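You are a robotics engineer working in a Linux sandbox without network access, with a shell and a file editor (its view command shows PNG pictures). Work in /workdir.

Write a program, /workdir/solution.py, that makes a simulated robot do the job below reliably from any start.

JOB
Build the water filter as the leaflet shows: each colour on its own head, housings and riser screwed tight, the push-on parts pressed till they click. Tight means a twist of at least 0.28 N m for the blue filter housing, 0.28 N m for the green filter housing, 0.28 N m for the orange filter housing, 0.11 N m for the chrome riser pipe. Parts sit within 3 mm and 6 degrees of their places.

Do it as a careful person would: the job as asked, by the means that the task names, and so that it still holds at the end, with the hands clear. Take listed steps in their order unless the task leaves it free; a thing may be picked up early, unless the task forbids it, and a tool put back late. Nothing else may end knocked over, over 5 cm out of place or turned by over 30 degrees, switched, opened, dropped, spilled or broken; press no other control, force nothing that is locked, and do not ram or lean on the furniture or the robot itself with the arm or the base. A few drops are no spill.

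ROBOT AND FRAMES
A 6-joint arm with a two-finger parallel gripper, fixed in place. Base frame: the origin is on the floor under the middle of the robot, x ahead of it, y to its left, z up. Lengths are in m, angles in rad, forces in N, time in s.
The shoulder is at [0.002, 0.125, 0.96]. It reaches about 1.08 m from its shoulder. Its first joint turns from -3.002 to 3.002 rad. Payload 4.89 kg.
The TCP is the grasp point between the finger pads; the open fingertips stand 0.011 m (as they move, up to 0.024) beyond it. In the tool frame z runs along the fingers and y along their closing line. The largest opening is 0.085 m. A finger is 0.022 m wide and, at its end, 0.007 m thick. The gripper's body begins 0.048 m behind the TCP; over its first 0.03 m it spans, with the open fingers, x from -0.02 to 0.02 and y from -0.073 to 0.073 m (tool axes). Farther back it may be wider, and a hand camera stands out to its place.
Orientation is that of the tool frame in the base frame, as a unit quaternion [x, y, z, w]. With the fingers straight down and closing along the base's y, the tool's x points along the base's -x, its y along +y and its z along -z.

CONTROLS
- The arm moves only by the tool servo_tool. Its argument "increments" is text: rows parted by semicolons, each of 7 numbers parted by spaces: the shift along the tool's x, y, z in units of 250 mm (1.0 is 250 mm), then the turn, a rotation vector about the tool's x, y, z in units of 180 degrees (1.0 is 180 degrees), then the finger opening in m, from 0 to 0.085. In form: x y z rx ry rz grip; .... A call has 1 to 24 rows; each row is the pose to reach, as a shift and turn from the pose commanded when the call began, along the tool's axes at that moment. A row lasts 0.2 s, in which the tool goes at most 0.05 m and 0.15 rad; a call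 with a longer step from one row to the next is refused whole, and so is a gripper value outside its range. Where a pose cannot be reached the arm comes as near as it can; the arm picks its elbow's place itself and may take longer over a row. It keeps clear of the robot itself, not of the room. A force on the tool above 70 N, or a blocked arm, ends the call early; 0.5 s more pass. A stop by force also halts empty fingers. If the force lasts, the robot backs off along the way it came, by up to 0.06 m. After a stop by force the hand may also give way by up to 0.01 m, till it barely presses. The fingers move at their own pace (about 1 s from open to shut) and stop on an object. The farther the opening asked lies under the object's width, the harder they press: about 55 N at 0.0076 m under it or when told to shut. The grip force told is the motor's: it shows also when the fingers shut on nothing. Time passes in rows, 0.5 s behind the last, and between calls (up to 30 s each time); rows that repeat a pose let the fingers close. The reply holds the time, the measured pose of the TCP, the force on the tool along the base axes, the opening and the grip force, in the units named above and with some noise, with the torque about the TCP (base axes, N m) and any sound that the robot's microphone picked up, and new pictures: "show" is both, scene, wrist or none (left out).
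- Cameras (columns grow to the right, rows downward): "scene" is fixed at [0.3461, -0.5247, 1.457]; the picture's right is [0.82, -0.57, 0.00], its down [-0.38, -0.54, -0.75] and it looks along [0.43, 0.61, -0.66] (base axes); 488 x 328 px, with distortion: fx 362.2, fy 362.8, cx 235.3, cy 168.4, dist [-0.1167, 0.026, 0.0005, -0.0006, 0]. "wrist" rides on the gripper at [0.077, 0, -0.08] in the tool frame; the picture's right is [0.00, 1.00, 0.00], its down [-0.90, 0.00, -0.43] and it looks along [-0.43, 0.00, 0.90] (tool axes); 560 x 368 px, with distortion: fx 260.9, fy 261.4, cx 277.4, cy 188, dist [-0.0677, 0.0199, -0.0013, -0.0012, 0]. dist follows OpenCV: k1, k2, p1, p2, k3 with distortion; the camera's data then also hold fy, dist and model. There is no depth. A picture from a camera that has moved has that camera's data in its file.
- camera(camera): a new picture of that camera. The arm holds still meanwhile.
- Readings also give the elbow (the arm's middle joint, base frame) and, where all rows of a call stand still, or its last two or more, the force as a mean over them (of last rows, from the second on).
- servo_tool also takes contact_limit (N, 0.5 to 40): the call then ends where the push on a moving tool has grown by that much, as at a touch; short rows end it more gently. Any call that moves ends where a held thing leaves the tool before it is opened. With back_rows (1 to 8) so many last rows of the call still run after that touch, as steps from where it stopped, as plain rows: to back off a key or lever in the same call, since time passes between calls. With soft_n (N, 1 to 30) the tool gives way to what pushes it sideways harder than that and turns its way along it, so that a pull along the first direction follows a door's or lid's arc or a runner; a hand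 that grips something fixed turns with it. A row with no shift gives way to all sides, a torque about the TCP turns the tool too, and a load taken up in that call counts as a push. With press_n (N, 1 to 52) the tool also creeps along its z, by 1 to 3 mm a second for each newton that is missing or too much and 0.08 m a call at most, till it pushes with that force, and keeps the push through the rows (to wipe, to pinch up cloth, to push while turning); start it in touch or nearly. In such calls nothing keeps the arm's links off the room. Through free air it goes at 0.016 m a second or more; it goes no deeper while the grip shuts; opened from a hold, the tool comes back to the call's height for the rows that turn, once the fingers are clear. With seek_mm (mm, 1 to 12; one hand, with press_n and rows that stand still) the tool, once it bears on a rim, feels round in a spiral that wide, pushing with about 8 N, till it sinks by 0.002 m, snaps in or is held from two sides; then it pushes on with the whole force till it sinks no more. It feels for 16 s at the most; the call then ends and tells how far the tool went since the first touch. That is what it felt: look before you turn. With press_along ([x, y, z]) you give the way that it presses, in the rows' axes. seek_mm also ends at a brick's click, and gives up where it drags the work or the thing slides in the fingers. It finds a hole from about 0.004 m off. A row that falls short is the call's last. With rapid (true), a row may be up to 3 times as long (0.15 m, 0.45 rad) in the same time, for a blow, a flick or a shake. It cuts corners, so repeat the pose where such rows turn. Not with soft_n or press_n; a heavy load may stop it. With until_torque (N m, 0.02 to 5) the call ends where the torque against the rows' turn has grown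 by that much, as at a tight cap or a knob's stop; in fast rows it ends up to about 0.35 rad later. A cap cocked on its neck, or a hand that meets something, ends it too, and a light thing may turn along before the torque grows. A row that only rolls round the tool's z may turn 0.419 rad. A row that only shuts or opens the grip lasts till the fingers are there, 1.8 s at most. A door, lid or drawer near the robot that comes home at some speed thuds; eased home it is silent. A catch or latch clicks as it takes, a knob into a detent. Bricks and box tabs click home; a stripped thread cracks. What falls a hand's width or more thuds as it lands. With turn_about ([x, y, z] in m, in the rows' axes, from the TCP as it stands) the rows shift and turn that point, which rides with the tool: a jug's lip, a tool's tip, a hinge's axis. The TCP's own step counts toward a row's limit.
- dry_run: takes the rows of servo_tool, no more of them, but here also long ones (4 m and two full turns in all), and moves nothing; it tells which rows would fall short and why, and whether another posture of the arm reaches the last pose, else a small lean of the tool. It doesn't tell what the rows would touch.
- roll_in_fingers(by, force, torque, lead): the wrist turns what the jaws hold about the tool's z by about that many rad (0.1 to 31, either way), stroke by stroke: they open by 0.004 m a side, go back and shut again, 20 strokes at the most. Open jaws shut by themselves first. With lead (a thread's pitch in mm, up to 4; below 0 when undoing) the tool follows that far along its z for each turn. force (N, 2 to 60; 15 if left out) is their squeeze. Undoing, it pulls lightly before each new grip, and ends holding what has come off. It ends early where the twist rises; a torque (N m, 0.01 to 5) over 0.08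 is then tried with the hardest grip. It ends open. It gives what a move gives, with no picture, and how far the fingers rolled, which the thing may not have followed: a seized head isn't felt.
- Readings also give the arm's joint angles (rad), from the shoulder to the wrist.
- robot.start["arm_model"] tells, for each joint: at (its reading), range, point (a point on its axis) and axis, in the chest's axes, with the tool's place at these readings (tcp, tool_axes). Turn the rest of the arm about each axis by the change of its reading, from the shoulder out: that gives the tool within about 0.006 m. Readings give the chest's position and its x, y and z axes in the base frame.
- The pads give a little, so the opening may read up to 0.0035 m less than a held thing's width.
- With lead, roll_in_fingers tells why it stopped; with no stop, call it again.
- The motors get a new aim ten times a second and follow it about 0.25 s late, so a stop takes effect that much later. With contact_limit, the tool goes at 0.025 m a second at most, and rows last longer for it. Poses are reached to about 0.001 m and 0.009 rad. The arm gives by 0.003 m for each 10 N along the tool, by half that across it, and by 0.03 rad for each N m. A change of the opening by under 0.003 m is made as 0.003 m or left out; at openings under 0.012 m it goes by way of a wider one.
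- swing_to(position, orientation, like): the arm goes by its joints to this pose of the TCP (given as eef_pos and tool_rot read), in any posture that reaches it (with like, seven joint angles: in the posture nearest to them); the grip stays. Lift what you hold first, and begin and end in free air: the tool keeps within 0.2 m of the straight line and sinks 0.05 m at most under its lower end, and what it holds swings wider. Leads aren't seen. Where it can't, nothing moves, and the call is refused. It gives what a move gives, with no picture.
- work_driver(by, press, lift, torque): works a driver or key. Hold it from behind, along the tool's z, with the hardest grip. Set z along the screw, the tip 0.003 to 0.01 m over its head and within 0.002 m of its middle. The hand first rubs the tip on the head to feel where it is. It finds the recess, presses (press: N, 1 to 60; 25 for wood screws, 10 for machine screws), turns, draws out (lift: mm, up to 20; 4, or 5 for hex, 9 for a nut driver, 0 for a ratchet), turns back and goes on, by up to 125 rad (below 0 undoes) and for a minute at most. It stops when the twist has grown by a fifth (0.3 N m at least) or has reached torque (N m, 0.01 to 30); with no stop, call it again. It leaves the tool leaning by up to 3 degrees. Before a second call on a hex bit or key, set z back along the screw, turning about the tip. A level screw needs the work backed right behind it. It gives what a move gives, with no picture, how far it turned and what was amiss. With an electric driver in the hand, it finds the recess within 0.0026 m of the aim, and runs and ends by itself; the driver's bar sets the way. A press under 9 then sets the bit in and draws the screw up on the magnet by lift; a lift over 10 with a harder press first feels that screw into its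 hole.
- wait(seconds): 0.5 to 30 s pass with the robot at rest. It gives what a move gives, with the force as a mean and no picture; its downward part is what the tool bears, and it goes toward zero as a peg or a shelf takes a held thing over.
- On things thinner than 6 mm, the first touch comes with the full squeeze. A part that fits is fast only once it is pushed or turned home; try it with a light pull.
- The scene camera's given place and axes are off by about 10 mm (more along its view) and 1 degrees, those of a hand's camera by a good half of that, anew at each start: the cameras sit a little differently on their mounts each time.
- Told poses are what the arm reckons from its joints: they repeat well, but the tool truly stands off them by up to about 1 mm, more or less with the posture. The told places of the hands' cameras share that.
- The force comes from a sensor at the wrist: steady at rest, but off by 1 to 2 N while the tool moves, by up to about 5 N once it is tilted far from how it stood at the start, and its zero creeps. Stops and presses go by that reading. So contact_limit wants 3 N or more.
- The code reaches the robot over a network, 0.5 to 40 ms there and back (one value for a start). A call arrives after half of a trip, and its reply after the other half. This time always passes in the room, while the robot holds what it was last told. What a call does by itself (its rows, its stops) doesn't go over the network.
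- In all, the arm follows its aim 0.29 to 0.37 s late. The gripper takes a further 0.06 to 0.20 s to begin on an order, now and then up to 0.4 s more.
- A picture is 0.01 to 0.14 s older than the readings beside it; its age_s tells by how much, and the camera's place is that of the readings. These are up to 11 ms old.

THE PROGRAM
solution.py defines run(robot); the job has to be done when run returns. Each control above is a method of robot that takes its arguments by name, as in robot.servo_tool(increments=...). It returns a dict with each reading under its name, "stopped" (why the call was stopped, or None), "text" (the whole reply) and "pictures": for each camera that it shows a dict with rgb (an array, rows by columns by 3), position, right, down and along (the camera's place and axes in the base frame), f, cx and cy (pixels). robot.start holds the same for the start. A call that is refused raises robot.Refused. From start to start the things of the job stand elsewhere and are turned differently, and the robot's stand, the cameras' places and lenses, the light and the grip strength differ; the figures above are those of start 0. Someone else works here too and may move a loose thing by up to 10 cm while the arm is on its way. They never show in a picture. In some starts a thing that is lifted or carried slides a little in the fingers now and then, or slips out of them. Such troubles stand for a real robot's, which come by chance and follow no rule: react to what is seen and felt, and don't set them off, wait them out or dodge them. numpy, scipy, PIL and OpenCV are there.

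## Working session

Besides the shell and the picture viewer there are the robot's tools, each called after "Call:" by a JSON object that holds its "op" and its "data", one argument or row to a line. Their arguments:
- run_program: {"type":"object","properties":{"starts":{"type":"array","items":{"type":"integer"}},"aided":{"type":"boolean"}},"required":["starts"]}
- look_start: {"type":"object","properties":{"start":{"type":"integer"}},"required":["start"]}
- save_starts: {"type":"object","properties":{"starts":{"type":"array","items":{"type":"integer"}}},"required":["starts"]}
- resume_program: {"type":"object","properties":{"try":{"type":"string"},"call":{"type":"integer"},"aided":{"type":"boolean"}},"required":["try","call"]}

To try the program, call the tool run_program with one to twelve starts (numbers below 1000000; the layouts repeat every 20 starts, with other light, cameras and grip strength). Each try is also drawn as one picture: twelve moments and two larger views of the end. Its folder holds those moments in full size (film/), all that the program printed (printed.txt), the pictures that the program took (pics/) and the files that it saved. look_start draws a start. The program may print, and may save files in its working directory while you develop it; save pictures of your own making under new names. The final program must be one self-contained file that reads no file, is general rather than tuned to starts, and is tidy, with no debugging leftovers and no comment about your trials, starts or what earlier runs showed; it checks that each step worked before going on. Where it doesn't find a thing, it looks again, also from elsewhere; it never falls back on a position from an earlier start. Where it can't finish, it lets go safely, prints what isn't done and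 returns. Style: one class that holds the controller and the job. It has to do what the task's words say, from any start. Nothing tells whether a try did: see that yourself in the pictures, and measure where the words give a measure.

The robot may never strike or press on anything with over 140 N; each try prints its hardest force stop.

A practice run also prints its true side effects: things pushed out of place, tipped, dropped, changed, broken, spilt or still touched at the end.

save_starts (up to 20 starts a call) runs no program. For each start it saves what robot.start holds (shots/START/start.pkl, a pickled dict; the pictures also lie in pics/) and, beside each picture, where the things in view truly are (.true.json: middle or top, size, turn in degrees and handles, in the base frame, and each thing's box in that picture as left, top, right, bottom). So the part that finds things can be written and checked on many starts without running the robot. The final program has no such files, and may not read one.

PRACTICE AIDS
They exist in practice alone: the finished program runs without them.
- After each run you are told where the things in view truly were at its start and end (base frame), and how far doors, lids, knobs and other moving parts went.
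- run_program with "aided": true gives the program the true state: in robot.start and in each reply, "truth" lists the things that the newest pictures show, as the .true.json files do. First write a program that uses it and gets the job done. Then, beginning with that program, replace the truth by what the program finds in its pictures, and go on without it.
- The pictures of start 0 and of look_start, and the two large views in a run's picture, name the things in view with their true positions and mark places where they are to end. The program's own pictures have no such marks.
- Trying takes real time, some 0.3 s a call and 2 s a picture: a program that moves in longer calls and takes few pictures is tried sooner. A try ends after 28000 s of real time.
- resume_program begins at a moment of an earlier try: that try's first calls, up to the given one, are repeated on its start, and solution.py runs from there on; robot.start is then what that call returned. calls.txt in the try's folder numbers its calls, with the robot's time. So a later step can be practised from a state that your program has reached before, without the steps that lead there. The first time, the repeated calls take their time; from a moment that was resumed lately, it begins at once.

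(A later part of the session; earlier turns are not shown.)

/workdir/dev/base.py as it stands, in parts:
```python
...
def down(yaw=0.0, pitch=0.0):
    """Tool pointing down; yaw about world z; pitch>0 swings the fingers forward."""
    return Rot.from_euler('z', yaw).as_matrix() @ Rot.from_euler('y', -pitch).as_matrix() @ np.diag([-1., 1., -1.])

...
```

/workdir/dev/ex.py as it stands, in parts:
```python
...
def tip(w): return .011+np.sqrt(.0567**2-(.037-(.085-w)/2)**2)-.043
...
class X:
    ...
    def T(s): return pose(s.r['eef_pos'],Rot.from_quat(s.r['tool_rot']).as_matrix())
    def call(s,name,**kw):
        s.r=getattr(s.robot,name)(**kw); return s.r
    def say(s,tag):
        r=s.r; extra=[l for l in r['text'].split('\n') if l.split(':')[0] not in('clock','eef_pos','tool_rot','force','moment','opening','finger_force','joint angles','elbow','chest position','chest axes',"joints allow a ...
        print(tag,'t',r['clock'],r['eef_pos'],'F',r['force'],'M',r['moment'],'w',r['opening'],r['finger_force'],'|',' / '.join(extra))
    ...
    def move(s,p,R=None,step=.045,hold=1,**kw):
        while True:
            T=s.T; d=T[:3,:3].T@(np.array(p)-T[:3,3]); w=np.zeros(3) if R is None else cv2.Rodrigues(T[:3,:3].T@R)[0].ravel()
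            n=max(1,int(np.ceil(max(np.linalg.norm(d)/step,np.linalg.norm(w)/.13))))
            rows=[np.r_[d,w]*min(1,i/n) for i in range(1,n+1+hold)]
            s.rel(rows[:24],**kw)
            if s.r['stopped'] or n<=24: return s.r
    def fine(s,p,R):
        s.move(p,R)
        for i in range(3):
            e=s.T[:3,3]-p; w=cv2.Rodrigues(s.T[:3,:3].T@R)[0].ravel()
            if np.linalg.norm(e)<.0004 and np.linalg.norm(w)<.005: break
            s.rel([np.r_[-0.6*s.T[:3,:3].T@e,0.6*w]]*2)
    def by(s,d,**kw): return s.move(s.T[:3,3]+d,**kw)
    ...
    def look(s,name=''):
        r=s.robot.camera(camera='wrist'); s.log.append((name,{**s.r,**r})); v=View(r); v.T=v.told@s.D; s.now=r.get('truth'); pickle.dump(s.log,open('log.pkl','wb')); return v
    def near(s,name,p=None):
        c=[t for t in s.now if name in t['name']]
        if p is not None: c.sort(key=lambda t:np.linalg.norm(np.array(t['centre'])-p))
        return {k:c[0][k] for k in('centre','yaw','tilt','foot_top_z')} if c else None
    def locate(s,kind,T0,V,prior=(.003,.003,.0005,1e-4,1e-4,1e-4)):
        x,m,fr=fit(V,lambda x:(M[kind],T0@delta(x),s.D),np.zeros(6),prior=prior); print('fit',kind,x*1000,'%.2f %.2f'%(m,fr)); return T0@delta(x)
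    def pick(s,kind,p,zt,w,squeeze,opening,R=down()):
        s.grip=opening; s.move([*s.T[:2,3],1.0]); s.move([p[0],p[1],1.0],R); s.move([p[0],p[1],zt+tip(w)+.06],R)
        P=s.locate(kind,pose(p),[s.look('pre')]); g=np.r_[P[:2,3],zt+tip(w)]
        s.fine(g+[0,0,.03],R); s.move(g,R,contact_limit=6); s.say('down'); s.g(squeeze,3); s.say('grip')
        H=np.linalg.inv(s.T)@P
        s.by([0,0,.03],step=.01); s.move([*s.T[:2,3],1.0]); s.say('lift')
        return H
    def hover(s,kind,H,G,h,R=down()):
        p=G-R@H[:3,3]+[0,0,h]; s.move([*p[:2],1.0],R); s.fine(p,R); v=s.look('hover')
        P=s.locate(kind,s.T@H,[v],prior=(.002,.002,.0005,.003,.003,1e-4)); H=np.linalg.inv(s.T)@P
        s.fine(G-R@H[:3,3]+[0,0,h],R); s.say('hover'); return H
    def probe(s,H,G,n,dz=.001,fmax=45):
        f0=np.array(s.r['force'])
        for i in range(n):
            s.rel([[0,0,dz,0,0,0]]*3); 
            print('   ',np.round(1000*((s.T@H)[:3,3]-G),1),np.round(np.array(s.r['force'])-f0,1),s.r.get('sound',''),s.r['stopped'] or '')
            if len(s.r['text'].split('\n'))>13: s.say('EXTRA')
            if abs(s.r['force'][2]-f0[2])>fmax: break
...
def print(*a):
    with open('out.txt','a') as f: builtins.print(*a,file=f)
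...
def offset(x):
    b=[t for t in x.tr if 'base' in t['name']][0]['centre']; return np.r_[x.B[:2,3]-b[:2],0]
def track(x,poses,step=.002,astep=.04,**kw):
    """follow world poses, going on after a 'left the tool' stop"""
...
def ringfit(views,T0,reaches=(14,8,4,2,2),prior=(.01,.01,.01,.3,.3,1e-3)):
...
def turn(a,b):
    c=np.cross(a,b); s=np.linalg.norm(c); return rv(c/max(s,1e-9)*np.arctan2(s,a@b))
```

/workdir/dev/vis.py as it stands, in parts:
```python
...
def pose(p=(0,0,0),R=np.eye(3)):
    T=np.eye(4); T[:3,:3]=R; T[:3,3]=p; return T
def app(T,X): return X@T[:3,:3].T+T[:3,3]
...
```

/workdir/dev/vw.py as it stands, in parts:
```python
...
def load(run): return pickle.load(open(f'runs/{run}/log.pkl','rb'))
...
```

```bash
cd /workdir; cat dev/vis.py; cat dev/ex.py; cat solution.py; cat dev/o.sh dev/z.py dev/which.py
```

```text
import numpy as np, cv2, pickle
from scipy.spatial.transform import Rotation as Rot
from scipy.optimize import least_squares
from scipy import ndimage
def rv(v): return cv2.Rodrigues(np.asarray(v,float))[0]
def pose(p=(0,0,0),R=np.eye(3)):
    T=np.eye(4); T[:3,:3]=R; T[:3,3]=p; return T
def app(T,X): return X@T[:3,:3].T+T[:3,3]
def delta(v): return pose(v[:3],rv(v[3:6]))
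class View:
    def __init__(s,r,cam='wrist'):
        p=r['pictures'][cam]; s.rgb=p['rgb']; s.f=np.array([p['f'],p['fy']]); s.c=np.array([p['cx'],p['cy']]); s.dist=np.array(p['dist'])
        U,_,V=np.linalg.svd(np.array([p['right'],p['down'],p['along']]).T)
        s.told=pose(p['position'],U@V); s.T=s.told.copy()
        s.im=cv2.GaussianBlur(s.rgb.astype(np.float32),(0,0),0.7)
        s.r=r
    def proj(s,X,T=None):
        T=s.T if T is None else T
        P=(X-T[:3,3])@T[:3,:3]; z=np.maximum(P[...,2],1e-3); x=np.clip(P[...,0]/z,-1.6,1.6); y=np.clip(P[...,1]/z,-1.6,1.6)
        k1,k2,p1,p2,k3=s.dist; r2=x*x+y*y; k=1+r2*(k1+r2*(k2+r2*k3))
        return np.stack([x*k+2*p1*x*y+p2*(r2+2*x*x),y*k+p1*(r2+2*y*y)+2*p2*x*y],-1)*s.f+s.c
    def ray(s,uv):
        K=np.array([[s.f[0],0,s.c[0]],[0,s.f[1],s.c[1]],[0,0,1]])
        n=cv2.undistortPoints(np.asarray(uv,float).reshape(-1,1,2),K,s.dist)[:,0]
        return np.c_[n,np.ones(len(n))]@s.T[:3,:3].T
    def plane(s,uv,z):
        d=s.ray(uv); return s.T[:3,3]+d*((z-s.T[2,3])/d[:,2])[:,None]
def lathe(prof,at=(0,0,0),axis=(0,0,1)):
    at=np.array(at,float); axis=np.array(axis,float)
    return [np.r_[at+axis*z0,at+axis*z1,r0,r1,1] for z0,z1,r0,r1 in prof]
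def tube(pts,r):
    return [np.r_[a,b,r,r,0] for a,b in zip(pts[:-1],pts[1:])]
def basis(u):
    e=np.cross(u,[0.31,0.52,0.79]); e/=np.linalg.norm(e,axis=-1,keepdims=True); return e,np.cross(u,e)
def blocked(S,P,eye,shrink=0.0003):
    a=S[:,None,:3]; ax=S[:,3:6]-S[:,:3]; L=np.linalg.norm(ax,axis=1)[:,None]; u=(ax/L)[:,None]
    d=(eye-P)[None]; o=P[None]-a
    oz=(o*u).sum(-1); dz=(d*u).sum(-1); dz=np.where(abs(dz)<1e-9,1e-9,dz)
    t0=(shrink-oz)/dz; t1=(L-shrink-oz)/dz
    lo=np.maximum(np.minimum(t0,t1),0); hi=np.minimum(np.maximum(t0,t1),1)
    orad=o-oz[...,None]*u; drad=d-dz[...,None]*u
    t=np.clip(-(orad*drad).sum(-1)/((drad**2).sum(-1)+1e-12),lo,hi)
    r=S[:,6:7]+(S[:,7:8]-S[:,6:7])*(oz+t*dz)/L
    return ((hi>lo)&(L>2*shrink)&(np.linalg.norm(orad+t[...,None]*drad,axis=-1)<r-shrink)).any(0)
def surf(S,idx,t,th):
    s=S[idx]; ax=s[:,3:6]-s[:,:3]; u=ax/np.linalg.norm(ax,axis=1)[:,None]; e1,e2=basis(u)
    rad=e1*np.cos(th)[:,None]+e2*np.sin(th)[:,None]
    return s[:,:3]+ax*t[:,None]+rad*(s[:,6]+(s[:,7]-s[:,6])*t)[:,None],u,rad
def contour(S,eye,spacing=0.002):
    I=[];Tt=[];TH=[];Lb=[]
    for i,s in enumerate(S):
        ax=s[3:6]-s[:3]; L=np.linalg.norm(ax); u=ax/L; e1,e2=basis(u); w=eye-s[:3]
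        if s[8]:
            for t in ((0,1) if L>0.0005 else (1,)):
                n=max(10,int(2*np.pi*s[6+t]/spacing)); I+=[i]*n; Tt+=[t]*n; TH+=list(np.arange(n)*2*np.pi/n); Lb+=[0]*n
        c=(s[6]-(s[6]-s[7])/L*(w@u))/max(np.hypot(w@e1,w@e2),1e-9)
        n=int(round(L*np.linalg.norm(np.cross(u,w))/np.linalg.norm(w)/spacing))
        if abs(c)<1 and n:
            for sg in (-1,1):
                I+=[i]*n; Tt+=list((np.arange(n)+.5)/n); TH+=[np.arctan2(w@e2,w@e1)+sg*np.arccos(c)]*n; Lb+=[1]*n
    I,Tt,TH,Lb=map(np.array,(I,Tt,TH,Lb)); Tt=Tt.astype(float)
    P,u,rad=surf(S,I,Tt,TH)
    tan=np.where(Lb[:,None],surf(S,I,Tt+0.01,TH)[0]-P,np.cross(u,rad)); tan/=np.linalg.norm(tan,axis=1)[:,None]
    ok=~blocked(S,P,eye)
    return I[ok],Tt[ok],TH[ok],P[ok],tan[ok]
def edges(v,P,tan,reach):
    uv=v.proj(P); t=v.proj(P+tan*1e-4)-uv; t/=np.linalg.norm(t,axis=1)[:,None]+1e-12; n=np.c_[-t[:,1],t[:,0]]
    s=np.arange(-reach-1,reach+1.01,0.5)
    prof=0
    for k in (-0.8,0,0.8):
        q=(uv[:,None]+n[:,None]*s[None,:,None]+t[:,None]*k).astype(np.float32)
        prof=prof+np.stack([ndimage.map_coordinates(v.im[...,c],[q[...,1],q[...,0]],order=1,mode='nearest') for c in range(3)],-1)/3
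    g=np.linalg.norm(prof[:,2:]-prof[:,:-2],axis=-1); s=s[1:-1]
    pk=(g[:,1:-1]>=g[:,:-2])&(g[:,1:-1]>=g[:,2:])
    sc=pk*np.sqrt(g[:,1:-1])*np.exp(-0.5*(s[1:-1]/reach)**2*2)
    j=sc.argmax(1)+1; r=np.arange(len(j)); a,b,c=g[r,j-1],g[r,j],g[r,j+1]
    off=s[j]+0.5*np.clip(0.5*(a-c)/(a-2*b+c-1e-9),-.5,.5)
    h,w=v.rgb.shape[:2]
    ok=(sc.max(1)>0)&(uv[:,0]>3)&(uv[:,0]<w-4)&(uv[:,1]>3)&(uv[:,1]<h-4)
    return uv+n*off[:,None],n,np.clip((b-3)/20,0,1)*ok
def draw(v,S,T,f=4,m=25,col=(255,255,0)):
    P=app(T,contour(S,app(np.linalg.inv(T),v.T[:3,3]))[3]); uv=v.proj(P)
    h,w=v.rgb.shape[:2]
    lo=np.clip(uv.min(0)-m,0,[w-10,h-10]).astype(int); hi=np.clip(uv.max(0)+m,lo+10,[w,h]).astype(int)
    im=cv2.resize(v.rgb[lo[1]:hi[1],lo[0]:hi[0],::-1],None,fx=f,fy=f,interpolation=cv2.INTER_CUBIC)
    for p in (uv-lo+0.5)*f-0.5: cv2.circle(im,tuple(np.round(p).astype(int)),1,col,-1)
    return np.ascontiguousarray(im[::-1,::-1])
def fit(views,build,x,reaches=(6,4,2.5,1.5,1.5),prior=None,spacing=0.002):
    """build(x)->(S,T,D): solids, pose, camera correction"""
    x=np.array(x,float); x0=x.copy()
    for reach in reaches:
        S,T,D=build(x); obs=[]
        for v in views:
            v.T=v.told@D
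            I,t,th,P,tan=contour(S,app(np.linalg.inv(T),v.T[:3,3]),spacing)
            e,n,w=edges(v,app(T,P),tan@T[:3,:3].T,reach); k=w>0
            obs.append((v,I[k],t[k],th[k],e[k],n[k],w[k]))
        def res(x):
            S,T,D=build(x)
            return np.concatenate([((v.proj(app(T,surf(S,I,t,th)[0]),v.told@D)-e)*n).sum(1) for v,I,t,th,e,n,w in obs])
        W=np.concatenate([o[-1] for o in obs])
        r=res(x); J=np.array([(res(x+1e-5*d)-r)/1e-5 for d in np.eye(len(x))]).T
        dx=np.zeros(len(x)); pr=np.zeros(len(x))+1 if prior is None else 1/np.array(prior)**2
        for k in range(6):
            rr=r+J@dx; w=W/(1+(rr/(0.3*reach))**2)
            dx=-np.linalg.solve((J.T*w)@J+np.diag(pr),(J.T*w)@r+pr*(x-x0))
        x=x+dx
    S,T,D=build(x)
    for v in views: v.T=v.told@D
    return x,np.median(abs(rr)),np.sum(W*(abs(rr)<0.7))/len(W)
def hsv(v): return cv2.cvtColor(v.im/255,cv2.COLOR_RGB2HSV)
HUE={'blue':218,'green':128,'orange':27,'red':0}
def blobs(v,c,smin=0.35):
    H=hsv(v); d=abs((H[...,0]-HUE[c]+180)%360-180)
    m=((d<(25 if c in('blue','green') else 13))&(H[...,1]>smin)&(H[...,2]>0.12)).astype(np.uint8)
    n,l,st,ce=cv2.connectedComponentsWithStats(m)
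    return ce[1:][st[1:,4]>12],st[1:,4][st[1:,4]>12]
def truth(L,name):
    return [t for t in L[0][1]['truth'] if t['name']==name]
import sys; sys.path.insert(0,'/workdir/dev')
from base import down,Kin
from vis import *
np.set_printoptions(suppress=True,linewidth=200,precision=4)
def tip(w): return .011+np.sqrt(.0567**2-(.037-(.085-w)/2)**2)-.043
mm=lambda a:np.array(a)/1000
M={'cart':lathe(mm([(0,14,17.5,17.5),(14,68,17,17),(68,76.5,17.5,17.5),(76.5,78,17.5,16)])),
 'hous':lathe(mm([(0,22,27.3,27.3),(92,102,26.8,26.8),(102,105,26.8,24),(105,112,4.5,4.5),(112,113,4.5,3.5)])),
 'cap':lathe(mm([(0,14,9,9),(14,15,9,8)])),'knob':lathe(mm([(0,20,11.8,11.8),(20,21,11.8,10.8)])),
 'ring':lathe(mm([(1.9,2.1,27.2,27.2)])),
 'riser':lathe(mm([(18.8,19,12.8,12.8),(19,22,12.8,8),(117.8,118,8,8),(129.8,130,3.4,3.4)])),
 'elbow':lathe(mm([(0,28.5,9.5,9.5),(28.5,30,9.5,8.5)]))+lathe(mm([(0,20,6.4,6.4),(20,25,4,4)]),(0,0,.0225),(0,-1,0)),
 'spout':lathe(mm([(0,34,12.5,12.5),(34,36,12.5,10.5)]))+tube(mm([[0,0,36],[0,0,54],[0,-3.7,63],[0,-12,66.5],[0,-44,66.5],[0,-52,63],[0,-55,55],[0,-55,42]]),.003)}
M={k:np.array(v) for k,v in M.items()}
class X:
    def __init__(s,robot,start):
        s.robot=robot; s.r=robot.start; s.grip=0.085; s.log=[]
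        y=pickle.load(open(f'/workdir/dev/cal{start}.pkl','rb')); s.D=delta(y[4:10]); s.B=pose(y[:3],rv([0,0,y[3]]))
        s.tr=pickle.load(open(f'/workdir/runs/005_start{start}/log.pkl','rb'))[0][1]['truth']
    @property
    def T(s): return pose(s.r['eef_pos'],Rot.from_quat(s.r['tool_rot']).as_matrix())
    def call(s,name,**kw):
        s.r=getattr(s.robot,name)(**kw); return s.r
    def say(s,tag):
        r=s.r; extra=[l for l in r['text'].split('\n') if l.split(':')[0] not in('clock','eef_pos','tool_rot','force','moment','opening','finger_force','joint angles','elbow','chest position','chest axes',"joints allow a turn about the tool's z of")]
        print(tag,'t',r['clock'],r['eef_pos'],'F',r['force'],'M',r['moment'],'w',r['opening'],r['finger_force'],'|',' / '.join(extra))
    def rel(s,rows,**kw):
        return s.call('servo_tool',increments='; '.join(' '.join('%.6f'%v for v in [*(np.array(r[:3])/.25),*(np.array(r[3:6])/np.pi),s.grip]) for r in rows),**kw)
    def move(s,p,R=None,step=.045,hold=1,**kw):
        while True:
            T=s.T; d=T[:3,:3].T@(np.array(p)-T[:3,3]); w=np.zeros(3) if R is None else cv2.Rodrigues(T[:3,:3].T@R)[0].ravel()
            n=max(1,int(np.ceil(max(np.linalg.norm(d)/step,np.linalg.norm(w)/.13))))
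            rows=[np.r_[d,w]*min(1,i/n) for i in range(1,n+1+hold)]
            s.rel(rows[:24],**kw)
            if s.r['stopped'] or n<=24: return s.r
    def fine(s,p,R):
        s.move(p,R)
        for i in range(3):
            e=s.T[:3,3]-p; w=cv2.Rodrigues(s.T[:3,:3].T@R)[0].ravel()
            if np.linalg.norm(e)<.0004 and np.linalg.norm(w)<.005: break
            s.rel([np.r_[-0.6*s.T[:3,:3].T@e,0.6*w]]*2)
    def by(s,d,**kw): return s.move(s.T[:3,3]+d,**kw)
    def g(s,w,n=1): s.grip=w; return s.rel([np.zeros(6)]*n)
    def look(s,name=''):
        r=s.robot.camera(camera='wrist'); s.log.append((name,{**s.r,**r})); v=View(r); v.T=v.told@s.D; s.now=r.get('truth'); pickle.dump(s.log,open('log.pkl','wb')); return v
    def near(s,name,p=None):
        c=[t for t in s.now if name in t['name']]
        if p is not None: c.sort(key=lambda t:np.linalg.norm(np.array(t['centre'])-p))
        return {k:c[0][k] for k in('centre','yaw','tilt','foot_top_z')} if c else None
    def locate(s,kind,T0,V,prior=(.003,.003,.0005,1e-4,1e-4,1e-4)):
        x,m,fr=fit(V,lambda x:(M[kind],T0@delta(x),s.D),np.zeros(6),prior=prior); print('fit',kind,x*1000,'%.2f %.2f'%(m,fr)); return T0@delta(x)
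    def pick(s,kind,p,zt,w,squeeze,opening,R=down()):
        s.grip=opening; s.move([*s.T[:2,3],1.0]); s.move([p[0],p[1],1.0],R); s.move([p[0],p[1],zt+tip(w)+.06],R)
        P=s.locate(kind,pose(p),[s.look('pre')]); g=np.r_[P[:2,3],zt+tip(w)]
        s.fine(g+[0,0,.03],R); s.move(g,R,contact_limit=6); s.say('down'); s.g(squeeze,3); s.say('grip')
        H=np.linalg.inv(s.T)@P
        s.by([0,0,.03],step=.01); s.move([*s.T[:2,3],1.0]); s.say('lift')
        return H
    def hover(s,kind,H,G,h,R=down()):
        p=G-R@H[:3,3]+[0,0,h]; s.move([*p[:2],1.0],R); s.fine(p,R); v=s.look('hover')
        P=s.locate(kind,s.T@H,[v],prior=(.002,.002,.0005,.003,.003,1e-4)); H=np.linalg.inv(s.T)@P
        s.fine(G-R@H[:3,3]+[0,0,h],R); s.say('hover'); return H
    def probe(s,H,G,n,dz=.001,fmax=45):
        f0=np.array(s.r['force'])
        for i in range(n):
            s.rel([[0,0,dz,0,0,0]]*3); 
            print('   ',np.round(1000*((s.T@H)[:3,3]-G),1),np.round(np.array(s.r['force'])-f0,1),s.r.get('sound',''),s.r['stopped'] or '')
            if len(s.r['text'].split('\n'))>13: s.say('EXTRA')
            if abs(s.r['force'][2]-f0[2])>fmax: break
import builtins
def print(*a):
    with open('out.txt','a') as f: builtins.print(*a,file=f)
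Z=np.array([0,0,1.])
def offset(x):
    b=[t for t in x.tr if 'base' in t['name']][0]['centre']; return np.r_[x.B[:2,3]-b[:2],0]
def track(x,poses,step=.002,astep=.04,**kw):
    """follow world poses, going on after a 'left the tool' stop"""
    a=x.T; W=[]
    for b in poses:
        w=cv2.Rodrigues(a[:3,:3].T@b[:3,:3])[0].ravel(); n=max(1,int(np.ceil(max(np.linalg.norm(b[:3,3]-a[:3,3])/step,np.linalg.norm(w)/astep))))
        W+=[pose(a[:3,3]+(b[:3,3]-a[:3,3])*i/n,a[:3,:3]@rv(w*i/n)) for i in range(1,n+1)]; a=b
    W.append(W[-1])
    import re
    while W:
        Ti=np.linalg.inv(x.T); x.rel([np.r_[(Ti@w)[:3,3],cv2.Rodrigues((Ti@w)[:3,:3])[0].ravel()] for w in W[:24]],**kw)
        if x.r['stopped'] and 'left' not in x.r['text']: x.say('STOP'); return
        W=W[int(re.search(r'in row (\d+)',x.r['text']).group(1)) if x.r['stopped'] else 24:]
def ringfit(views,T0,reaches=(14,8,4,2,2),prior=(.01,.01,.01,.3,.3,1e-3)):
    a=np.arange(72)*np.pi/36; C=np.c_[np.cos(a),np.sin(a),0*a]*.02515; Tn=np.c_[-np.sin(a),np.cos(a),0*a]
    x=np.zeros(6); pr=1/np.array(prior)**2
    for reach in reaches:
        T=T0@delta(x); obs=[]
        for v in views:
            P=app(T,C); uv=v.proj(P); t=v.proj(app(T,C+1e-4*Tn))-uv; t/=np.linalg.norm(t,axis=1)[:,None]; n=np.c_[-t[:,1],t[:,0]]
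            hw=v.f[0]*.002/((P-v.T[:3,3])@v.T[:3,2]); s=np.arange(-reach,reach+.01,.25); g=np.log(v.im.max(2)+15)
            def at(k):
                q=uv[:,None]+n[:,None]*(s[None]+k[:,None])[...,None]; return ndimage.map_coordinates(g,[q[...,1],q[...,0]],order=1,mode='nearest')
            l=at(-hw-1)-at(-hw+1); r=at(hw+1)-at(hw-1)
            sc=np.sqrt(np.clip(l,0,9)*np.clip(r,0,9))*np.exp(-.5*(s/reach)**2); j=sc.argmax(1)
            obs.append((v,uv+n*s[j][:,None],n,np.clip(sc.max(1)/.3-.2,0,1)))
        res=lambda x:np.concatenate([((v.proj(app(T0@delta(x),C))-e)*n).sum(1) for v,e,n,w in obs])
        W=np.concatenate([o[-1] for o in obs]); r=res(x); J=np.array([(res(x+1e-5*d)-r)/1e-5 for d in np.eye(6)]).T; dx=np.zeros(6)
        for k in range(8):
            rr=r+J@dx; w=W/(1+(rr/(.25*reach))**2); dx=-np.linalg.solve((J.T*w)@J+np.diag(pr),(J.T*w)@r+pr*x)
        x=x+dx
    T=T0@delta(x); print('   ringfit',np.round(1000*T[:3,3],1),np.round(T[:3,2],3),'tilt %.1f'%np.degrees(np.arccos(T[2,2])),'inl %.2f'%np.mean(W*(abs(rr)<1))); return T
def turn(a,b):
    c=np.cross(a,b); s=np.linalg.norm(c); return rv(c/max(s,1e-9)*np.arctan2(s,a@b))
import sys; sys.path.insert(0,'/workdir/dev')
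from ex import *
def run(robot):
    x=X(robot,1); off=offset(x)
    def st(tag,p): x.say(tag); v=x.look(tag); t=x.near('ring',p); print('      ',np.array(t['centre'])+off,t['tilt']); return v
    for k in range(3):
        G=app(x.B,np.array([(-.092,-.009,.074)[k],.016,0])); x.grip=.064
        x.move([*x.T[:2,3],.86]); x.move([*G[:2],.85],down()); v=st('see',G); P=ringfit([v],pose(G+.011*Z))
        yaw=np.arctan2(P[1,2],P[0,2]); yaw=(yaw+np.pi/2)%np.pi-np.pi/2
        R=down(yaw); L=turn(P[:3,2],Z); R0=L.T@R; t=(tip(.054)-.003)
        g=P[:3,3]-t*R0[:,2]; x.fine(g+.02*Z,R0); x.fine(g,R0); x.g(.05,3); st('grip',G)
        H=np.linalg.inv(pose(P[:3,3],L.T))@x.T
        track(x,[pose([*G[:2],P[2,3]])@H]); st('level',G)
        for h in (.008,.005,.003,.002):
            x.move((pose(G+h*Z)@H)[:3,3],R,contact_limit=15); st('h %.1f %.1f'%(h*1000,1000*(x.T[2,3]-G[2]-tip(.054))),G)
            if x.r['stopped']: break
        x.g(.064,2); x.move([*G[:2],.84]); v=st('see',G); ringfit([v],pose(G+.002*Z))
cat runs/$1*/out.txt | grep -v '^fit' | sed "s/M \[[^]]*\]//; s/; the commanded.*//; s/'//g; s/foot_top_z: //; s/centre: //; s/stopped in//" | cut -c1-170 | sed 's,| mean force[^]]*\],,; s,the held thing left the tool,LEFT,; s,t [0-9.]* \[,[,' | awk '/^   /{printf "%s",$0;next}{printf "\n%s",$0}' | sed 's/  */ /g'
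import sys; sys.path.insert(0,'/workdir/dev')
from vw import *
ims=[]
for a in sys.argv[1:]:
    run,i=a.split(':'); n,r=load(run)[int(i)]
    im=up(img(r)[60:260,170:390],2.3); cv2.putText(im,a,(5,20),0,.6,(0,255,255),1); ims.append(im)
cv2.imwrite('/workdir/v/a.png',grid(ims,3))
import pickle,numpy as np
def which(robot):
    p=np.array(robot.start['pictures']['scene']['position'])
    return min(range(20),key=lambda s:np.linalg.norm(p-pickle.load(open(f'/workdir/shots/{s}/start.pkl','rb'))['pictures']['scene']['position']))
```

View /workdir/start0/pics/000_scene.png

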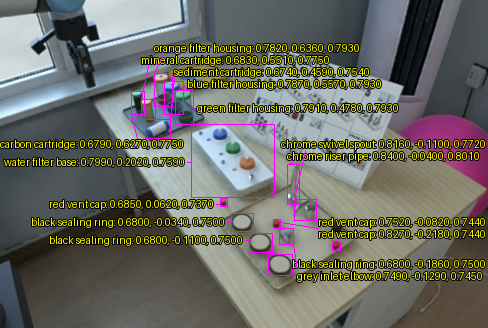

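View /workdir/start0/pics/000_wrist.png

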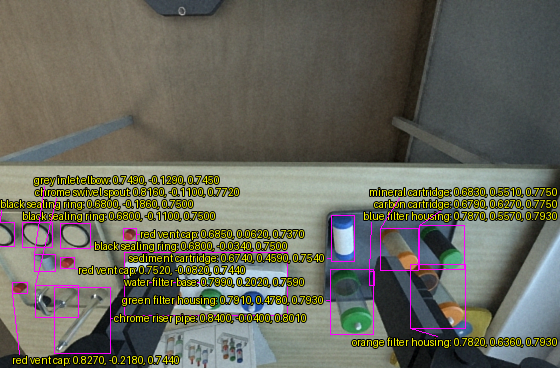

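```bash
cd /workdir; cat dev/vw.py; python3 -c "
import pickle
L=pickle.load(open('runs/005_start1/log.pkl','rb'))
for t in L[0][1]['truth']: print({k:t[k] for k in t if k!='box'})
print(L[0][1]['text'])
"; ls runs/019_start1
```

```text
import pickle,cv2,numpy as np
def load(run): return pickle.load(open(f'runs/{run}/log.pkl','rb'))
def img(r,cam='wrist',flip=True):
    im=r['pictures'][cam]['rgb'][:,:,::-1]
    return np.ascontiguousarray(im[::-1,::-1] if flip else im)
def up(im,f): return cv2.resize(im,None,fx=f,fy=f,interpolation=cv2.INTER_CUBIC)
def grid(ims,n):
    h=max(i.shape[0] for i in ims); w=max(i.shape[1] for i in ims)
    ims=[cv2.copyMakeBorder(i,0,h-i.shape[0],0,w-i.shape[1],0) for i in ims]
    while len(ims)%n: ims.append(np.zeros_like(ims[0]))
    return np.vstack([np.hstack(ims[i:i+n]) for i in range(0,len(ims),n)])
{'name': 'water filter base', 'centre': [0.68, 0.15, 0.759], 'size': [0.31, 0.12, 0.059], 'yaw': -90.0, 'tilt': 0, 'foot_top_z': [0.73, 0.789]}
{'name': 'black sealing ring', 'centre': [0.575, -0.083, 0.75], 'size': [0.054, 0.054, 0.004], 'yaw': -89.0, 'tilt': 0, 'foot_top_z': [0.748, 0.752]}
{'name': 'black sealing ring', 'centre': [0.576, -0.159, 0.75], 'size': [0.054, 0.054, 0.004], 'yaw': -89.0, 'tilt': 0, 'foot_top_z': [0.748, 0.752]}
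{'name': 'black sealing ring', 'centre': [0.577, -0.235, 0.75], 'size': [0.054, 0.054, 0.004], 'yaw': -89.0, 'tilt': 0, 'foot_top_z': [0.748, 0.752]}
{'name': 'sediment cartridge', 'centre': [0.576, 0.272, 0.747], 'size': [0.035, 0.035, 0.078], 'yaw': -121.0, 'tilt': 90, 'foot_top_z': [0.73, 0.765]}
{'name': 'blue filter housing', 'centre': [0.692, 0.489, 0.793], 'size': [0.055, 0.055, 0.113], 'yaw': -81.0, 'tilt': 0, 'foot_top_z': [0.736, 0.849]}
{'name': 'red vent cap', 'centre': [0.569, 0.028, 0.737], 'size': [0.018, 0.018, 0.015], 'yaw': -151.0, 'tilt': 0, 'foot_top_z': [0.73, 0.745]}
{'name': 'carbon cartridge', 'centre': [0.577, 0.548, 0.775], 'size': [0.035, 0.035, 0.078], 'yaw': -81.0, 'tilt': 0, 'foot_top_z': [0.736, 0.814]}
{'name': 'green filter housing', 'centre': [0.704, 0.411, 0.793], 'size': [0.055, 0.055, 0.113], 'yaw': -81.0, 'tilt': 0, 'foot_top_z': [0.736, 0.849]}
{'name': 'red vent cap', 'centre': [0.648, -0.13, 0.744], 'size': [0.018, 0.018, 0.015], 'yaw': -89.0, 'tilt': 0, 'foot_top_z': [0.736, 0.751]}
{'name': 'mineral cartridge', 'centre': [0.589, 0.473, 0.775], 'size': [0.035, 0.035, 0.078], 'yaw': -81.0, 'tilt': 0, 'foot_top_z': [0.736, 0.814]}
{'name': 'orange filter housing', 'centre': [0.68, 0.567, 0.793], 'size': [0.055, 0.055, 0.113], 'yaw': -81.0, 'tilt': 0, 'foot_top_z': [0.736, 0.849]}
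{'name': 'red vent cap', 'centre': [0.648, -0.182, 0.744], 'size': [0.018, 0.018, 0.015], 'yaw': -89.0, 'tilt': 0, 'foot_top_z': [0.736, 0.751]}
{'name': 'chrome riser pipe', 'centre': [0.735, -0.087, 0.801], 'size': [0.026, 0.026, 0.13], 'yaw': -89.0, 'tilt': 0, 'foot_top_z': [0.736, 0.866]}
{'name': 'chrome swivel spout', 'centre': [0.679, -0.107, 0.745], 'size': [0.025, 0.072, 0.072], 'yaw': 126.0, 'tilt': 90, 'foot_top_z': [0.728, 0.763]}
{'name': 'grey inlet elbow', 'centre': [0.768, -0.235, 0.745], 'size': [0.019, 0.034, 0.03], 'yaw': -44.0, 'tilt': 90, 'foot_top_z': [0.733, 0.757]}
taken
calls.txt
film
film.png
log.pkl
out.txt
pics
printed.txt
solution.py
```

```bash
cd /workdir; tail -3 runs/019_start1/calls.txt | cut -c1-200; cat > solution.py <<'E'
import sys; sys.path.insert(0,'/workdir/dev')
from ex import *
def run(robot):
    x=X(robot,1); off=offset(x); x.r=robot.wait(seconds=.5)
    def st(tag,p,name='ring'): x.say(tag); v=x.look(tag); t=x.near(name,p); print('      ',t and np.array(t['centre'])+off,t and t['tilt']); return v
    for k in (2,):
        G=app(x.B,np.array([(-.092,-.009,.074)[k],.016,0])); x.grip=.064
        x.move([*x.T[:2,3],.86]); x.move([*G[:2],.85],down()); v=st('see',G); P=ringfit([v],pose(G+.011*Z))
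        yaw=np.arctan2(P[1,2],P[0,2]); yaw=(yaw+np.pi/2)%np.pi-np.pi/2
        R=down(yaw); L=turn(P[:3,2],Z); R0=L.T@R; t=(tip(.054)-.003)
        g=P[:3,3]-t*R0[:,2]; x.fine(g+.02*Z,R0); x.fine(g,R0); x.g(.046,3); st('grip',G)
        H=np.linalg.inv(pose(P[:3,3],L.T))@x.T
        track(x,[pose([*G[:2],P[2,3]])@H]); st('level',G)
        for h in (.008,.005,.003,.002):
            x.move((pose(G+h*Z)@H)[:3,3],R,contact_limit=20); st('h %.1f %.1f'%(h*1000,1000*(x.T[2,3]-G[2]-tip(.054))),G)
            if x.r['stopped']: break
        x.g(.064,2); x.move([*G[:2],.84]); v=st('see',G); ringfit([v],pose(G+.002*Z))
    # cartridge
    p=np.array([.577,.548,.736])+off
    H=x.pick('cart',p,.736+.078-.022,.035,0.0,.06)
    G=app(x.B,np.array([-.009,.016,.015]))
    H=x.hover('cart',H,G,.02); x.move(x.T[:3,3]-.006*Z,contact_limit=8); x.say('near')
    x.probe(H,G,24); st('in',G,'carbon'); x.g(.06,2); x.by(.08*Z); st('left',G,'carbon')
    # riser
    p=np.array([.735,-.087,.736])+off
    x.grip=.04; x.move([*x.T[:2,3],1.02]); x.move([*p[:2],1.02],down()); v=x.look('r')
    g=np.r_[p[:2],.736+.130-.04+tip(.016)]; x.fine(g+.05*Z,down()); x.fine(g,down()); x.g(0,3); x.say('grip'); H=np.linalg.inv(x.T)@pose(p)
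    x.by(.03*Z,step=.01); st('lift',p,'riser'); x.move([*x.T[:2,3],1.02])
    G=app(x.B,np.array([.132,-.004,0.])); q=G-down()@H[:3,3]; x.move([*q[:2],1.02]); x.fine(q+.02*Z,down()); st('hover',G,'riser')
    x.probe(H,G,20,fmax=12); st('on',G,'riser')
    x.call('roll_in_fingers',by=12.0,force=15,torque=.16,lead=1.5); x.say('roll'); st('rolled',G,'riser')
E
```

```text
180 190.6 s servo_tool
181 191.8 s servo_tool
182 191.8 s camera
```

Call:
{"op": "resume_program", "data": {
  "try": "019_start1",
  "call": 182,
  "aided": true
}}

```text
start 1: the program ran to its end; ended at 369 s after 121 calls; force stops 0; side effects: none; picture: runs/020_start1/film.png
truly, at the start (base frame, m): water filter base middle [0.68, 0.15, 0.759], turned -90.0 degrees; black sealing ring middle [0.575, -0.083, 0.75], turned -89.0 degrees; black sealing ring middle [0.576, -0.159, 0.75], turned -89.0 degrees; black sealing ring middle [0.577, -0.235, 0.75], turned -89.0 degrees; sediment cartridge middle [0.576, 0.272, 0.747], turned -121.0 degrees; blue filter housing middle [0.692, 0.489, 0.793], turned -81.0 degrees; red vent cap middle [0.569, 0.028, 0.737], turned -151.0 degrees; carbon cartridge middle [0.577, 0.548, 0.775], turned -81.0 degrees; green filter housing middle [0.704, 0.411, 0.793], turned -81.0 degrees; red vent cap middle [0.648, -0.13, 0.744], turned -89.0 degrees; mineral cartridge middle [0.589, 0.473, 0.775], turned -81.0 degrees; orange filter housing middle [0.68, 0.567, 0.793], turned -81.0 degrees; red vent cap middle [0.648, -0.182, 0.744], turned -89.0 degrees; chrome riser pipe middle [0.735, -0.087, 0.801], turned -89.0 degrees; chrome swivel spout middle [0.679, -0.107, 0.745], turned 126.0 degrees; grey inlet elbow middle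 [0.768, -0.235, 0.745], turned -44.0 degrees
truly, at the end (base frame, m): water filter base middle [0.68, 0.15, 0.759], turned -90.0 degrees; black sealing ring middle [0.696, 0.242, 0.765], turned -93.0 degrees; black sealing ring middle [0.696, 0.159, 0.764], turned -91.0 degrees; black sealing ring middle [0.696, 0.076, 0.765], turned -91.0 degrees; sediment cartridge middle [0.576, 0.272, 0.747], turned -121.0 degrees; blue filter housing middle [0.692, 0.489, 0.793], turned -81.0 degrees; red vent cap middle [0.569, 0.028, 0.737], turned -151.0 degrees; carbon cartridge middle [0.696, 0.159, 0.816], turned -81.0 degrees; green filter housing middle [0.704, 0.411, 0.793], turned -81.0 degrees; red vent cap middle [0.648, -0.13, 0.744], turned -89.0 degrees; mineral cartridge middle [0.589, 0.473, 0.775], turned -81.0 degrees; orange filter housing middle [0.68, 0.567, 0.793], turned -81.0 degrees; red vent cap middle [0.649, -0.182, 0.744], turned -89.0 degrees; chrome riser pipe middle [0.676, 0.018, 0.829], turned -56.0 degrees; chrome swivel spout middle [0.679, -0.107, 0.746], turned 126.0 degrees; grey inlet elbow middle [0.768, -0.235, 0.745], turned -44.0 degrees
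```

```bash
cd /workdir; cut -c1-420 runs/020_start1/out.txt
```

```text
see t 195.4 [0.6962, 0.0771, 0.8502] F [-0.3, -0.1, 0.3] M [0.01, -0.03, 0.0] w 0.0639 0.0 | 
       [0.6954 0.0771 0.773 ] 8
   ringfit [694.9  77.7 773.4] [-0.114 -0.018  0.993] tilt 6.7 inl 1.00
grip t 204.8 [0.6935, 0.0761, 0.7913] F [0.7, -3.0, 2.1] M [-0.04, -0.03, -0.02] w 0.0536 35.3 | mean force: [0.79, -2.38, 1.73]
       [0.6954 0.0771 0.773 ] 8
level t 206.3 [0.6958, 0.0763, 0.7916] F [-0.4, -3.6, 1.8] M [-0.01, -0.06, -0.08] w 0.0536 35.4 | 
       [0.6954 0.0771 0.773 ] 2
h 8.0 9.2 t 207.4 [0.696, 0.0764, 0.7915] F [-2.7, -0.6, 10.9] M [0.0, -0.06, -0.06] w 0.0536 35.1 | 
       [0.6954 0.0771 0.773 ] 2
h 5.0 4.3 t 208.5 [0.6964, 0.0761, 0.7866] F [-3.3, -1.5, 15.2] M [0.0, 0.02, -0.01] w 0.0536 35.3 | 
       [0.6964 0.0771 0.768 ] 2
h 3.0 0.8 t 209.6 [0.6966, 0.0759, 0.7831] F [-3.3, -1.4, 15.4] M [0.02, 0.12, 0.01] w 0.0536 35.5 | 
       [0.6964 0.0771 0.765 ] 2
h 2.0 0.7 t 210.7 [0.6966, 0.0759, 0.783] F [-1.2, -1.5, 17.7] M [-0.02, 0.18, 0.03] w 0.0536 35.8 | 
       [0.6964 0.0771 0.765 ] 2
see t 213.8 [0.6948, 0.0775, 0.8318] F [-0.1, -0.5, -0.5] M [0.07, -0.01, -0.01] w 0.0644 0.1 | 
       [0.6964 0.0771 0.765 ] 2
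   ringfit [695.2  77.2 768.2] [-0.109 -0.039  0.993] tilt 6.7 inl 0.60
fit cart [ 0.3218  0.3449  0.2759 -0.0001 -0.0011 -0.    ] 0.25 0.55
down t 226.4 [0.5768, 0.5497, 0.8148] F [0.3, -0.3, 0.7] M [0.05, 0.05, 0.02] w 0.0604 0.1 | 
grip t 228.5 [0.5769, 0.5497, 0.815] F [0.2, -0.1, 0.7] M [0.05, 0.04, 0.01] w 0.0343 45.5 | mean force: [0.25, -0.28, 0.7]
lift t 231.8 [0.5763, 0.5493, 1.0004] F [0.1, -0.1, -0.7] M [0.03, 0.01, -0.01] w 0.0343 45.8 | 
fit cart [ 0.0032  1.4396  0.3504 -0.9135  2.6398  0.    ] 0.26 0.68
hover t 243.5 [0.6954, 0.1591, 0.8755] F [0.0, -0.5, -0.1] M [0.09, 0.01, 0.01] w 0.0343 45.8 | 
near t 244.6 [0.6954, 0.1591, 0.8692] F [0.0, 0.0, 0.3] M [-0.02, 0.01, -0.02] w 0.0343 45.7 | 
    [ 0.4  0.5 12.9] [ 0.   0.1 -0.3]  
    [ 0.4  0.5 11.6] [ 0.1  0.3 -0.3]  
    [ 0.5  0.5 10.5] [ 0.   0.  -0.8]  
    [ 0.5  0.5 10.5] [-0.2 -0.1 -0.7]  
    [0.4 0.3 9.5] [-0.1  0.   0.1]  
    [0.4 0.3 9. ] [-0.1  0.2  1.5]  
    [0.4 0.5 8.2] [-0.1  0.1  3.2]  
    [0.5 0.5 7.8] [-0.3  0.1  4. ]  
    [0.5 0.5 7.3] [0.  0.2 4.3]  
    [-0.   0.   6.4] [-0.4 -0.7  5. ]  
    [0.1 0.1 6.2] [-0.6 -0.5  6.1]  
    [0.1 0.1 6. ] [-0.9 -0.4  7.8]  
    [0.1 0.1 5.6] [-1.2 -0.2  9.8]  
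    [0.1 0.1 5.5] [-1.5 -0.4 10.5]  
    [0.3 0.2 4.9] [-1.8 -0.3 12. ]  
    [0.4 0.2 4.5] [-2.1 -0.4 14.1]  
    [0.4 0.2 4.4] [-2.3 -0.5 14.9]  
    [ 0.3 -0.1  4.2] [-3.1 -0.7 16.3]  
    [ 0.2 -0.2  0.5] [-0.8 -0.9 11.5]  
EXTRA t 268.2 [0.6951, 0.1588, 0.8557] F [-0.8, -0.9, 11.8] M [-0.02, 0.2, -0.01] w 0.0343 45.6 | mean force: [-1.07, -0.79, 11.95] / heard: snap
    [ 0.2 -0.1  0.2] [-2.3 -0.4 11.8]  
    [ 0.2 -0.1  0.2] [-0.6 -1.  14.2]  
    [ 0.3 -0.1  0.2] [-1.  -1.2 16.4]  
    [ 0.3 -0.1  0.2] [-1.  -0.2 17.6]  
    [ 0.5 -0.1  0.1] [-2.2  0.4 19.5]  
in t 274.5 [0.6954, 0.1587, 0.8553] F [-2.2, 0.4, 19.8] M [-0.13, 0.15, 0.04] w 0.0343 46.0 | mean force: [-2.49, -1.15, 21.09]
       [0.6954 0.1601 0.816 ] 0
left t 277.8 [0.6945, 0.1591, 0.9253] F [0.3, -0.2, -0.2] M [0.04, 0.05, -0.03] w 0.06 0.2 | 
       [0.6954 0.1601 0.816 ] 0
grip t 292.6 [0.7348, -0.0853, 0.8516] F [0.1, -0.5, -0.1] M [0.0, 0.03, 0.0] w 0.016 45.8 | mean force: [0.15, -0.44, -0.16]
lift t 294.2 [0.7344, -0.0852, 0.8813] F [0.6, -0.3, -1.0] M [0.07, 0.1, -0.01] w 0.016 45.8 | 
       [ 0.7344 -0.0849  0.831 ] 1
hover t 301.9 [0.6757, 0.0198, 0.8975] F [0.3, 0.0, -0.5] M [-0.01, 0.04, 0.02] w 0.016 45.8 | 
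       [0.6754 0.0211 0.847 ] 0
    [-0.8 -0.6 18.7] [ 0.2  0.  -0.1]  
    [-0.8 -0.6 18.4] [ 0.1 -0.3 -0.1]  
    [-0.9 -0.5 17.1] [-0.2 -0.6  0. ]  
    [-0.8 -0.7 15.8] [ 0.1 -0.6  0. ]  
    [-0.9 -0.7 14.6] [ 0.1 -0.4 -0.1]  
    [-0.9 -0.7 14.6] [-0.1 -0.3 -0.1]  
    [-0.8 -0.6 13.4] [-0.1 -0.3 -0.1]  
    [-1.  -0.6 12.1] [-0.2  0.1 -0.3]  
    [-0.9 -0.7 11. ] [-0.2  0.1  0. ]  
    [-0.8 -0.5  9.5] [ 0.2 -0.2 -0.2]  
    [-0.8 -0.5  9.3] [0.  0.1 0. ]  
    [-0.8 -0.7  8.1] [ 0.1  0.  -0.1]  
    [-0.8 -0.7  6.9] [ 0.1  0.1 -0.1]  
    [-0.7 -1.6  5.1] [-0.4 -2.8 -1.1]  
    [-0.7 -1.6  5.1] [-1.1 -3.   1.1]  
    [-0.7 -1.6  5.1] [-1.5 -2.9  3.2]  
    [-0.7 -1.8  5.1] [-2.2 -2.7  5.2]  
    [-0.7 -1.8  5.1] [-2.6 -2.7  7.7]  
    [-0.7 -1.8  5.1] [-3.  -2.7 10.1]  
    [-0.7 -1.8  5.1] [-3.6 -2.6 12.3]  
on t 326.9 [0.6755, 0.0179, 0.8826] F [-3.3, -2.6, 11.8] M [0.02, 0.23, 0.0] w 0.016 46.2 | mean force: [-3.31, -2.5, 11.38]
       [0.6754 0.0191 0.832 ] 0
roll t 368.5 [0.6758, 0.0181, 0.8803] F [0.3, -0.2, -0.2] M [0.04, 0.01, 0.0] w 0.0248 0.0 | mean force: [0.19, -0.19, -0.39] / fingers rolled: 12.008 / strokes: 5
rolled t 368.5 [0.6758, 0.0181, 0.8803] F [0.3, -0.2, -0.2] M [0.04, 0.01, 0.0] w 0.0248 0.0 | mean force: [0.19, -0.19, -0.39] / fingers rolled: 12.008 / strokes: 5
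       [0.6754 0.0191 0.829 ] 0
```

```bash
cd /workdir; tail -1 runs/020_start1/calls.txt | cut -c1-200; cat > solution.py <<'E'
import sys; sys.path.insert(0,'/workdir/dev')
from ex import *
def run(robot):
    x=X(robot,1); off=offset(x); x.r=robot.wait(seconds=.5)
    def st(tag,p,name='ring'): x.say(tag); v=x.look(tag); t=x.near(name,p); print('      ',t and np.array(t['centre'])+off,t and (t['tilt'],t['yaw']),x.near('base')); return v
    G=app(x.B,np.array([.132,-.004,0.]))
    for i in range(3):
        x.call('roll_in_fingers',by=12.0,force=15,torque=.16,lead=1.5); st('rolled',G,'riser')
        if x.r['fingers rolled']<11: break
    print([k for k in x.r])
    x.grip=.04; x.by(.08*Z); x.move([*x.T[:2,3],1.04])
    p=np.array([.704,.411,.736])+off
    H=x.pick('hous',p,.736+.105-.024,.054,0.0,.08)
    G=app(x.B,np.array([-.009,.016,.0]))
    x.move([*x.T[:2,3],1.04]); q=G-down()@H[:3,3]; x.move([*q[:2],1.04]); x.fine(q+.105*Z,down()); v=st('hover',G,'green')
    P=x.locate('hous',x.T@H,[v],prior=(.002,.002,.0005,.003,.003,1e-4)); H=np.linalg.inv(x.T)@P; q=G-down()@H[:3,3]
    x.fine(q+.1*Z,down()); x.move(q+.02*Z,down(),contact_limit=6); st('down',G,'green'); x.fine(q+.02*Z,down())
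    x.probe(H,G,20,fmax=12); st('on',G,'green')
    for i in range(4):
        x.call('roll_in_fingers',by=12.0,force=25,torque=.4,lead=2); st('rolled',G,'green')
        if x.r['fingers rolled']<11: break
E
```

```text
303 368.5 s camera
```

Call:
{"op": "resume_program", "data": {
  "try": "020_start1",
  "call": 303,
  "aided": true
}}

```text
start 1: the program ran to its end; ended at 539 s after 52 calls; force stops 0; side effects: none; picture: runs/021_start1/film.png
truly, at the start (base frame, m): water filter base middle [0.68, 0.15, 0.759], turned -90.0 degrees; black sealing ring middle [0.575, -0.083, 0.75], turned -89.0 degrees; black sealing ring middle [0.576, -0.159, 0.75], turned -89.0 degrees; black sealing ring middle [0.577, -0.235, 0.75], turned -89.0 degrees; sediment cartridge middle [0.576, 0.272, 0.747], turned -121.0 degrees; blue filter housing middle [0.692, 0.489, 0.793], turned -81.0 degrees; red vent cap middle [0.569, 0.028, 0.737], turned -151.0 degrees; carbon cartridge middle [0.577, 0.548, 0.775], turned -81.0 degrees; green filter housing middle [0.704, 0.411, 0.793], turned -81.0 degrees; red vent cap middle [0.648, -0.13, 0.744], turned -89.0 degrees; mineral cartridge middle [0.589, 0.473, 0.775], turned -81.0 degrees; orange filter housing middle [0.68, 0.567, 0.793], turned -81.0 degrees; red vent cap middle [0.648, -0.182, 0.744], turned -89.0 degrees; chrome riser pipe middle [0.735, -0.087, 0.801], turned -89.0 degrees; chrome swivel spout middle [0.679, -0.107, 0.745], turned 126.0 degrees; grey inlet elbow middle [0.768, -0.235, 0.745], turned -44.0 degrees
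truly, at the end (base frame, m): water filter base middle [0.679, 0.151, 0.759], turned -90.0 degrees; black sealing ring middle [0.695, 0.243, 0.765], turned -93.0 degrees; black sealing ring middle [0.695, 0.16, 0.764], turned -91.0 degrees; black sealing ring middle [0.696, 0.077, 0.765], turned -91.0 degrees; sediment cartridge middle [0.576, 0.272, 0.747], turned -121.0 degrees; blue filter housing middle [0.691, 0.49, 0.793], turned -81.0 degrees; red vent cap middle [0.569, 0.028, 0.737], turned -151.0 degrees; carbon cartridge middle [0.695, 0.16, 0.816], turned -81.0 degrees; green filter housing middle [0.695, 0.16, 0.822], turned -90.0 degrees; red vent cap middle [0.648, -0.13, 0.744], turned -89.0 degrees; mineral cartridge middle [0.589, 0.473, 0.775], turned -81.0 degrees; orange filter housing middle [0.68, 0.567, 0.793], turned -81.0 degrees; red vent cap middle [0.649, -0.182, 0.744], turned -89.0 degrees; chrome riser pipe middle [0.675, 0.019, 0.827], turned -85.0 degrees; chrome swivel spout middle [0.679, -0.107, 0.746], turned 126.0 degrees; grey inlet elbow middle [0.768, -0.235, 0.745], turned -44.0 degrees
```

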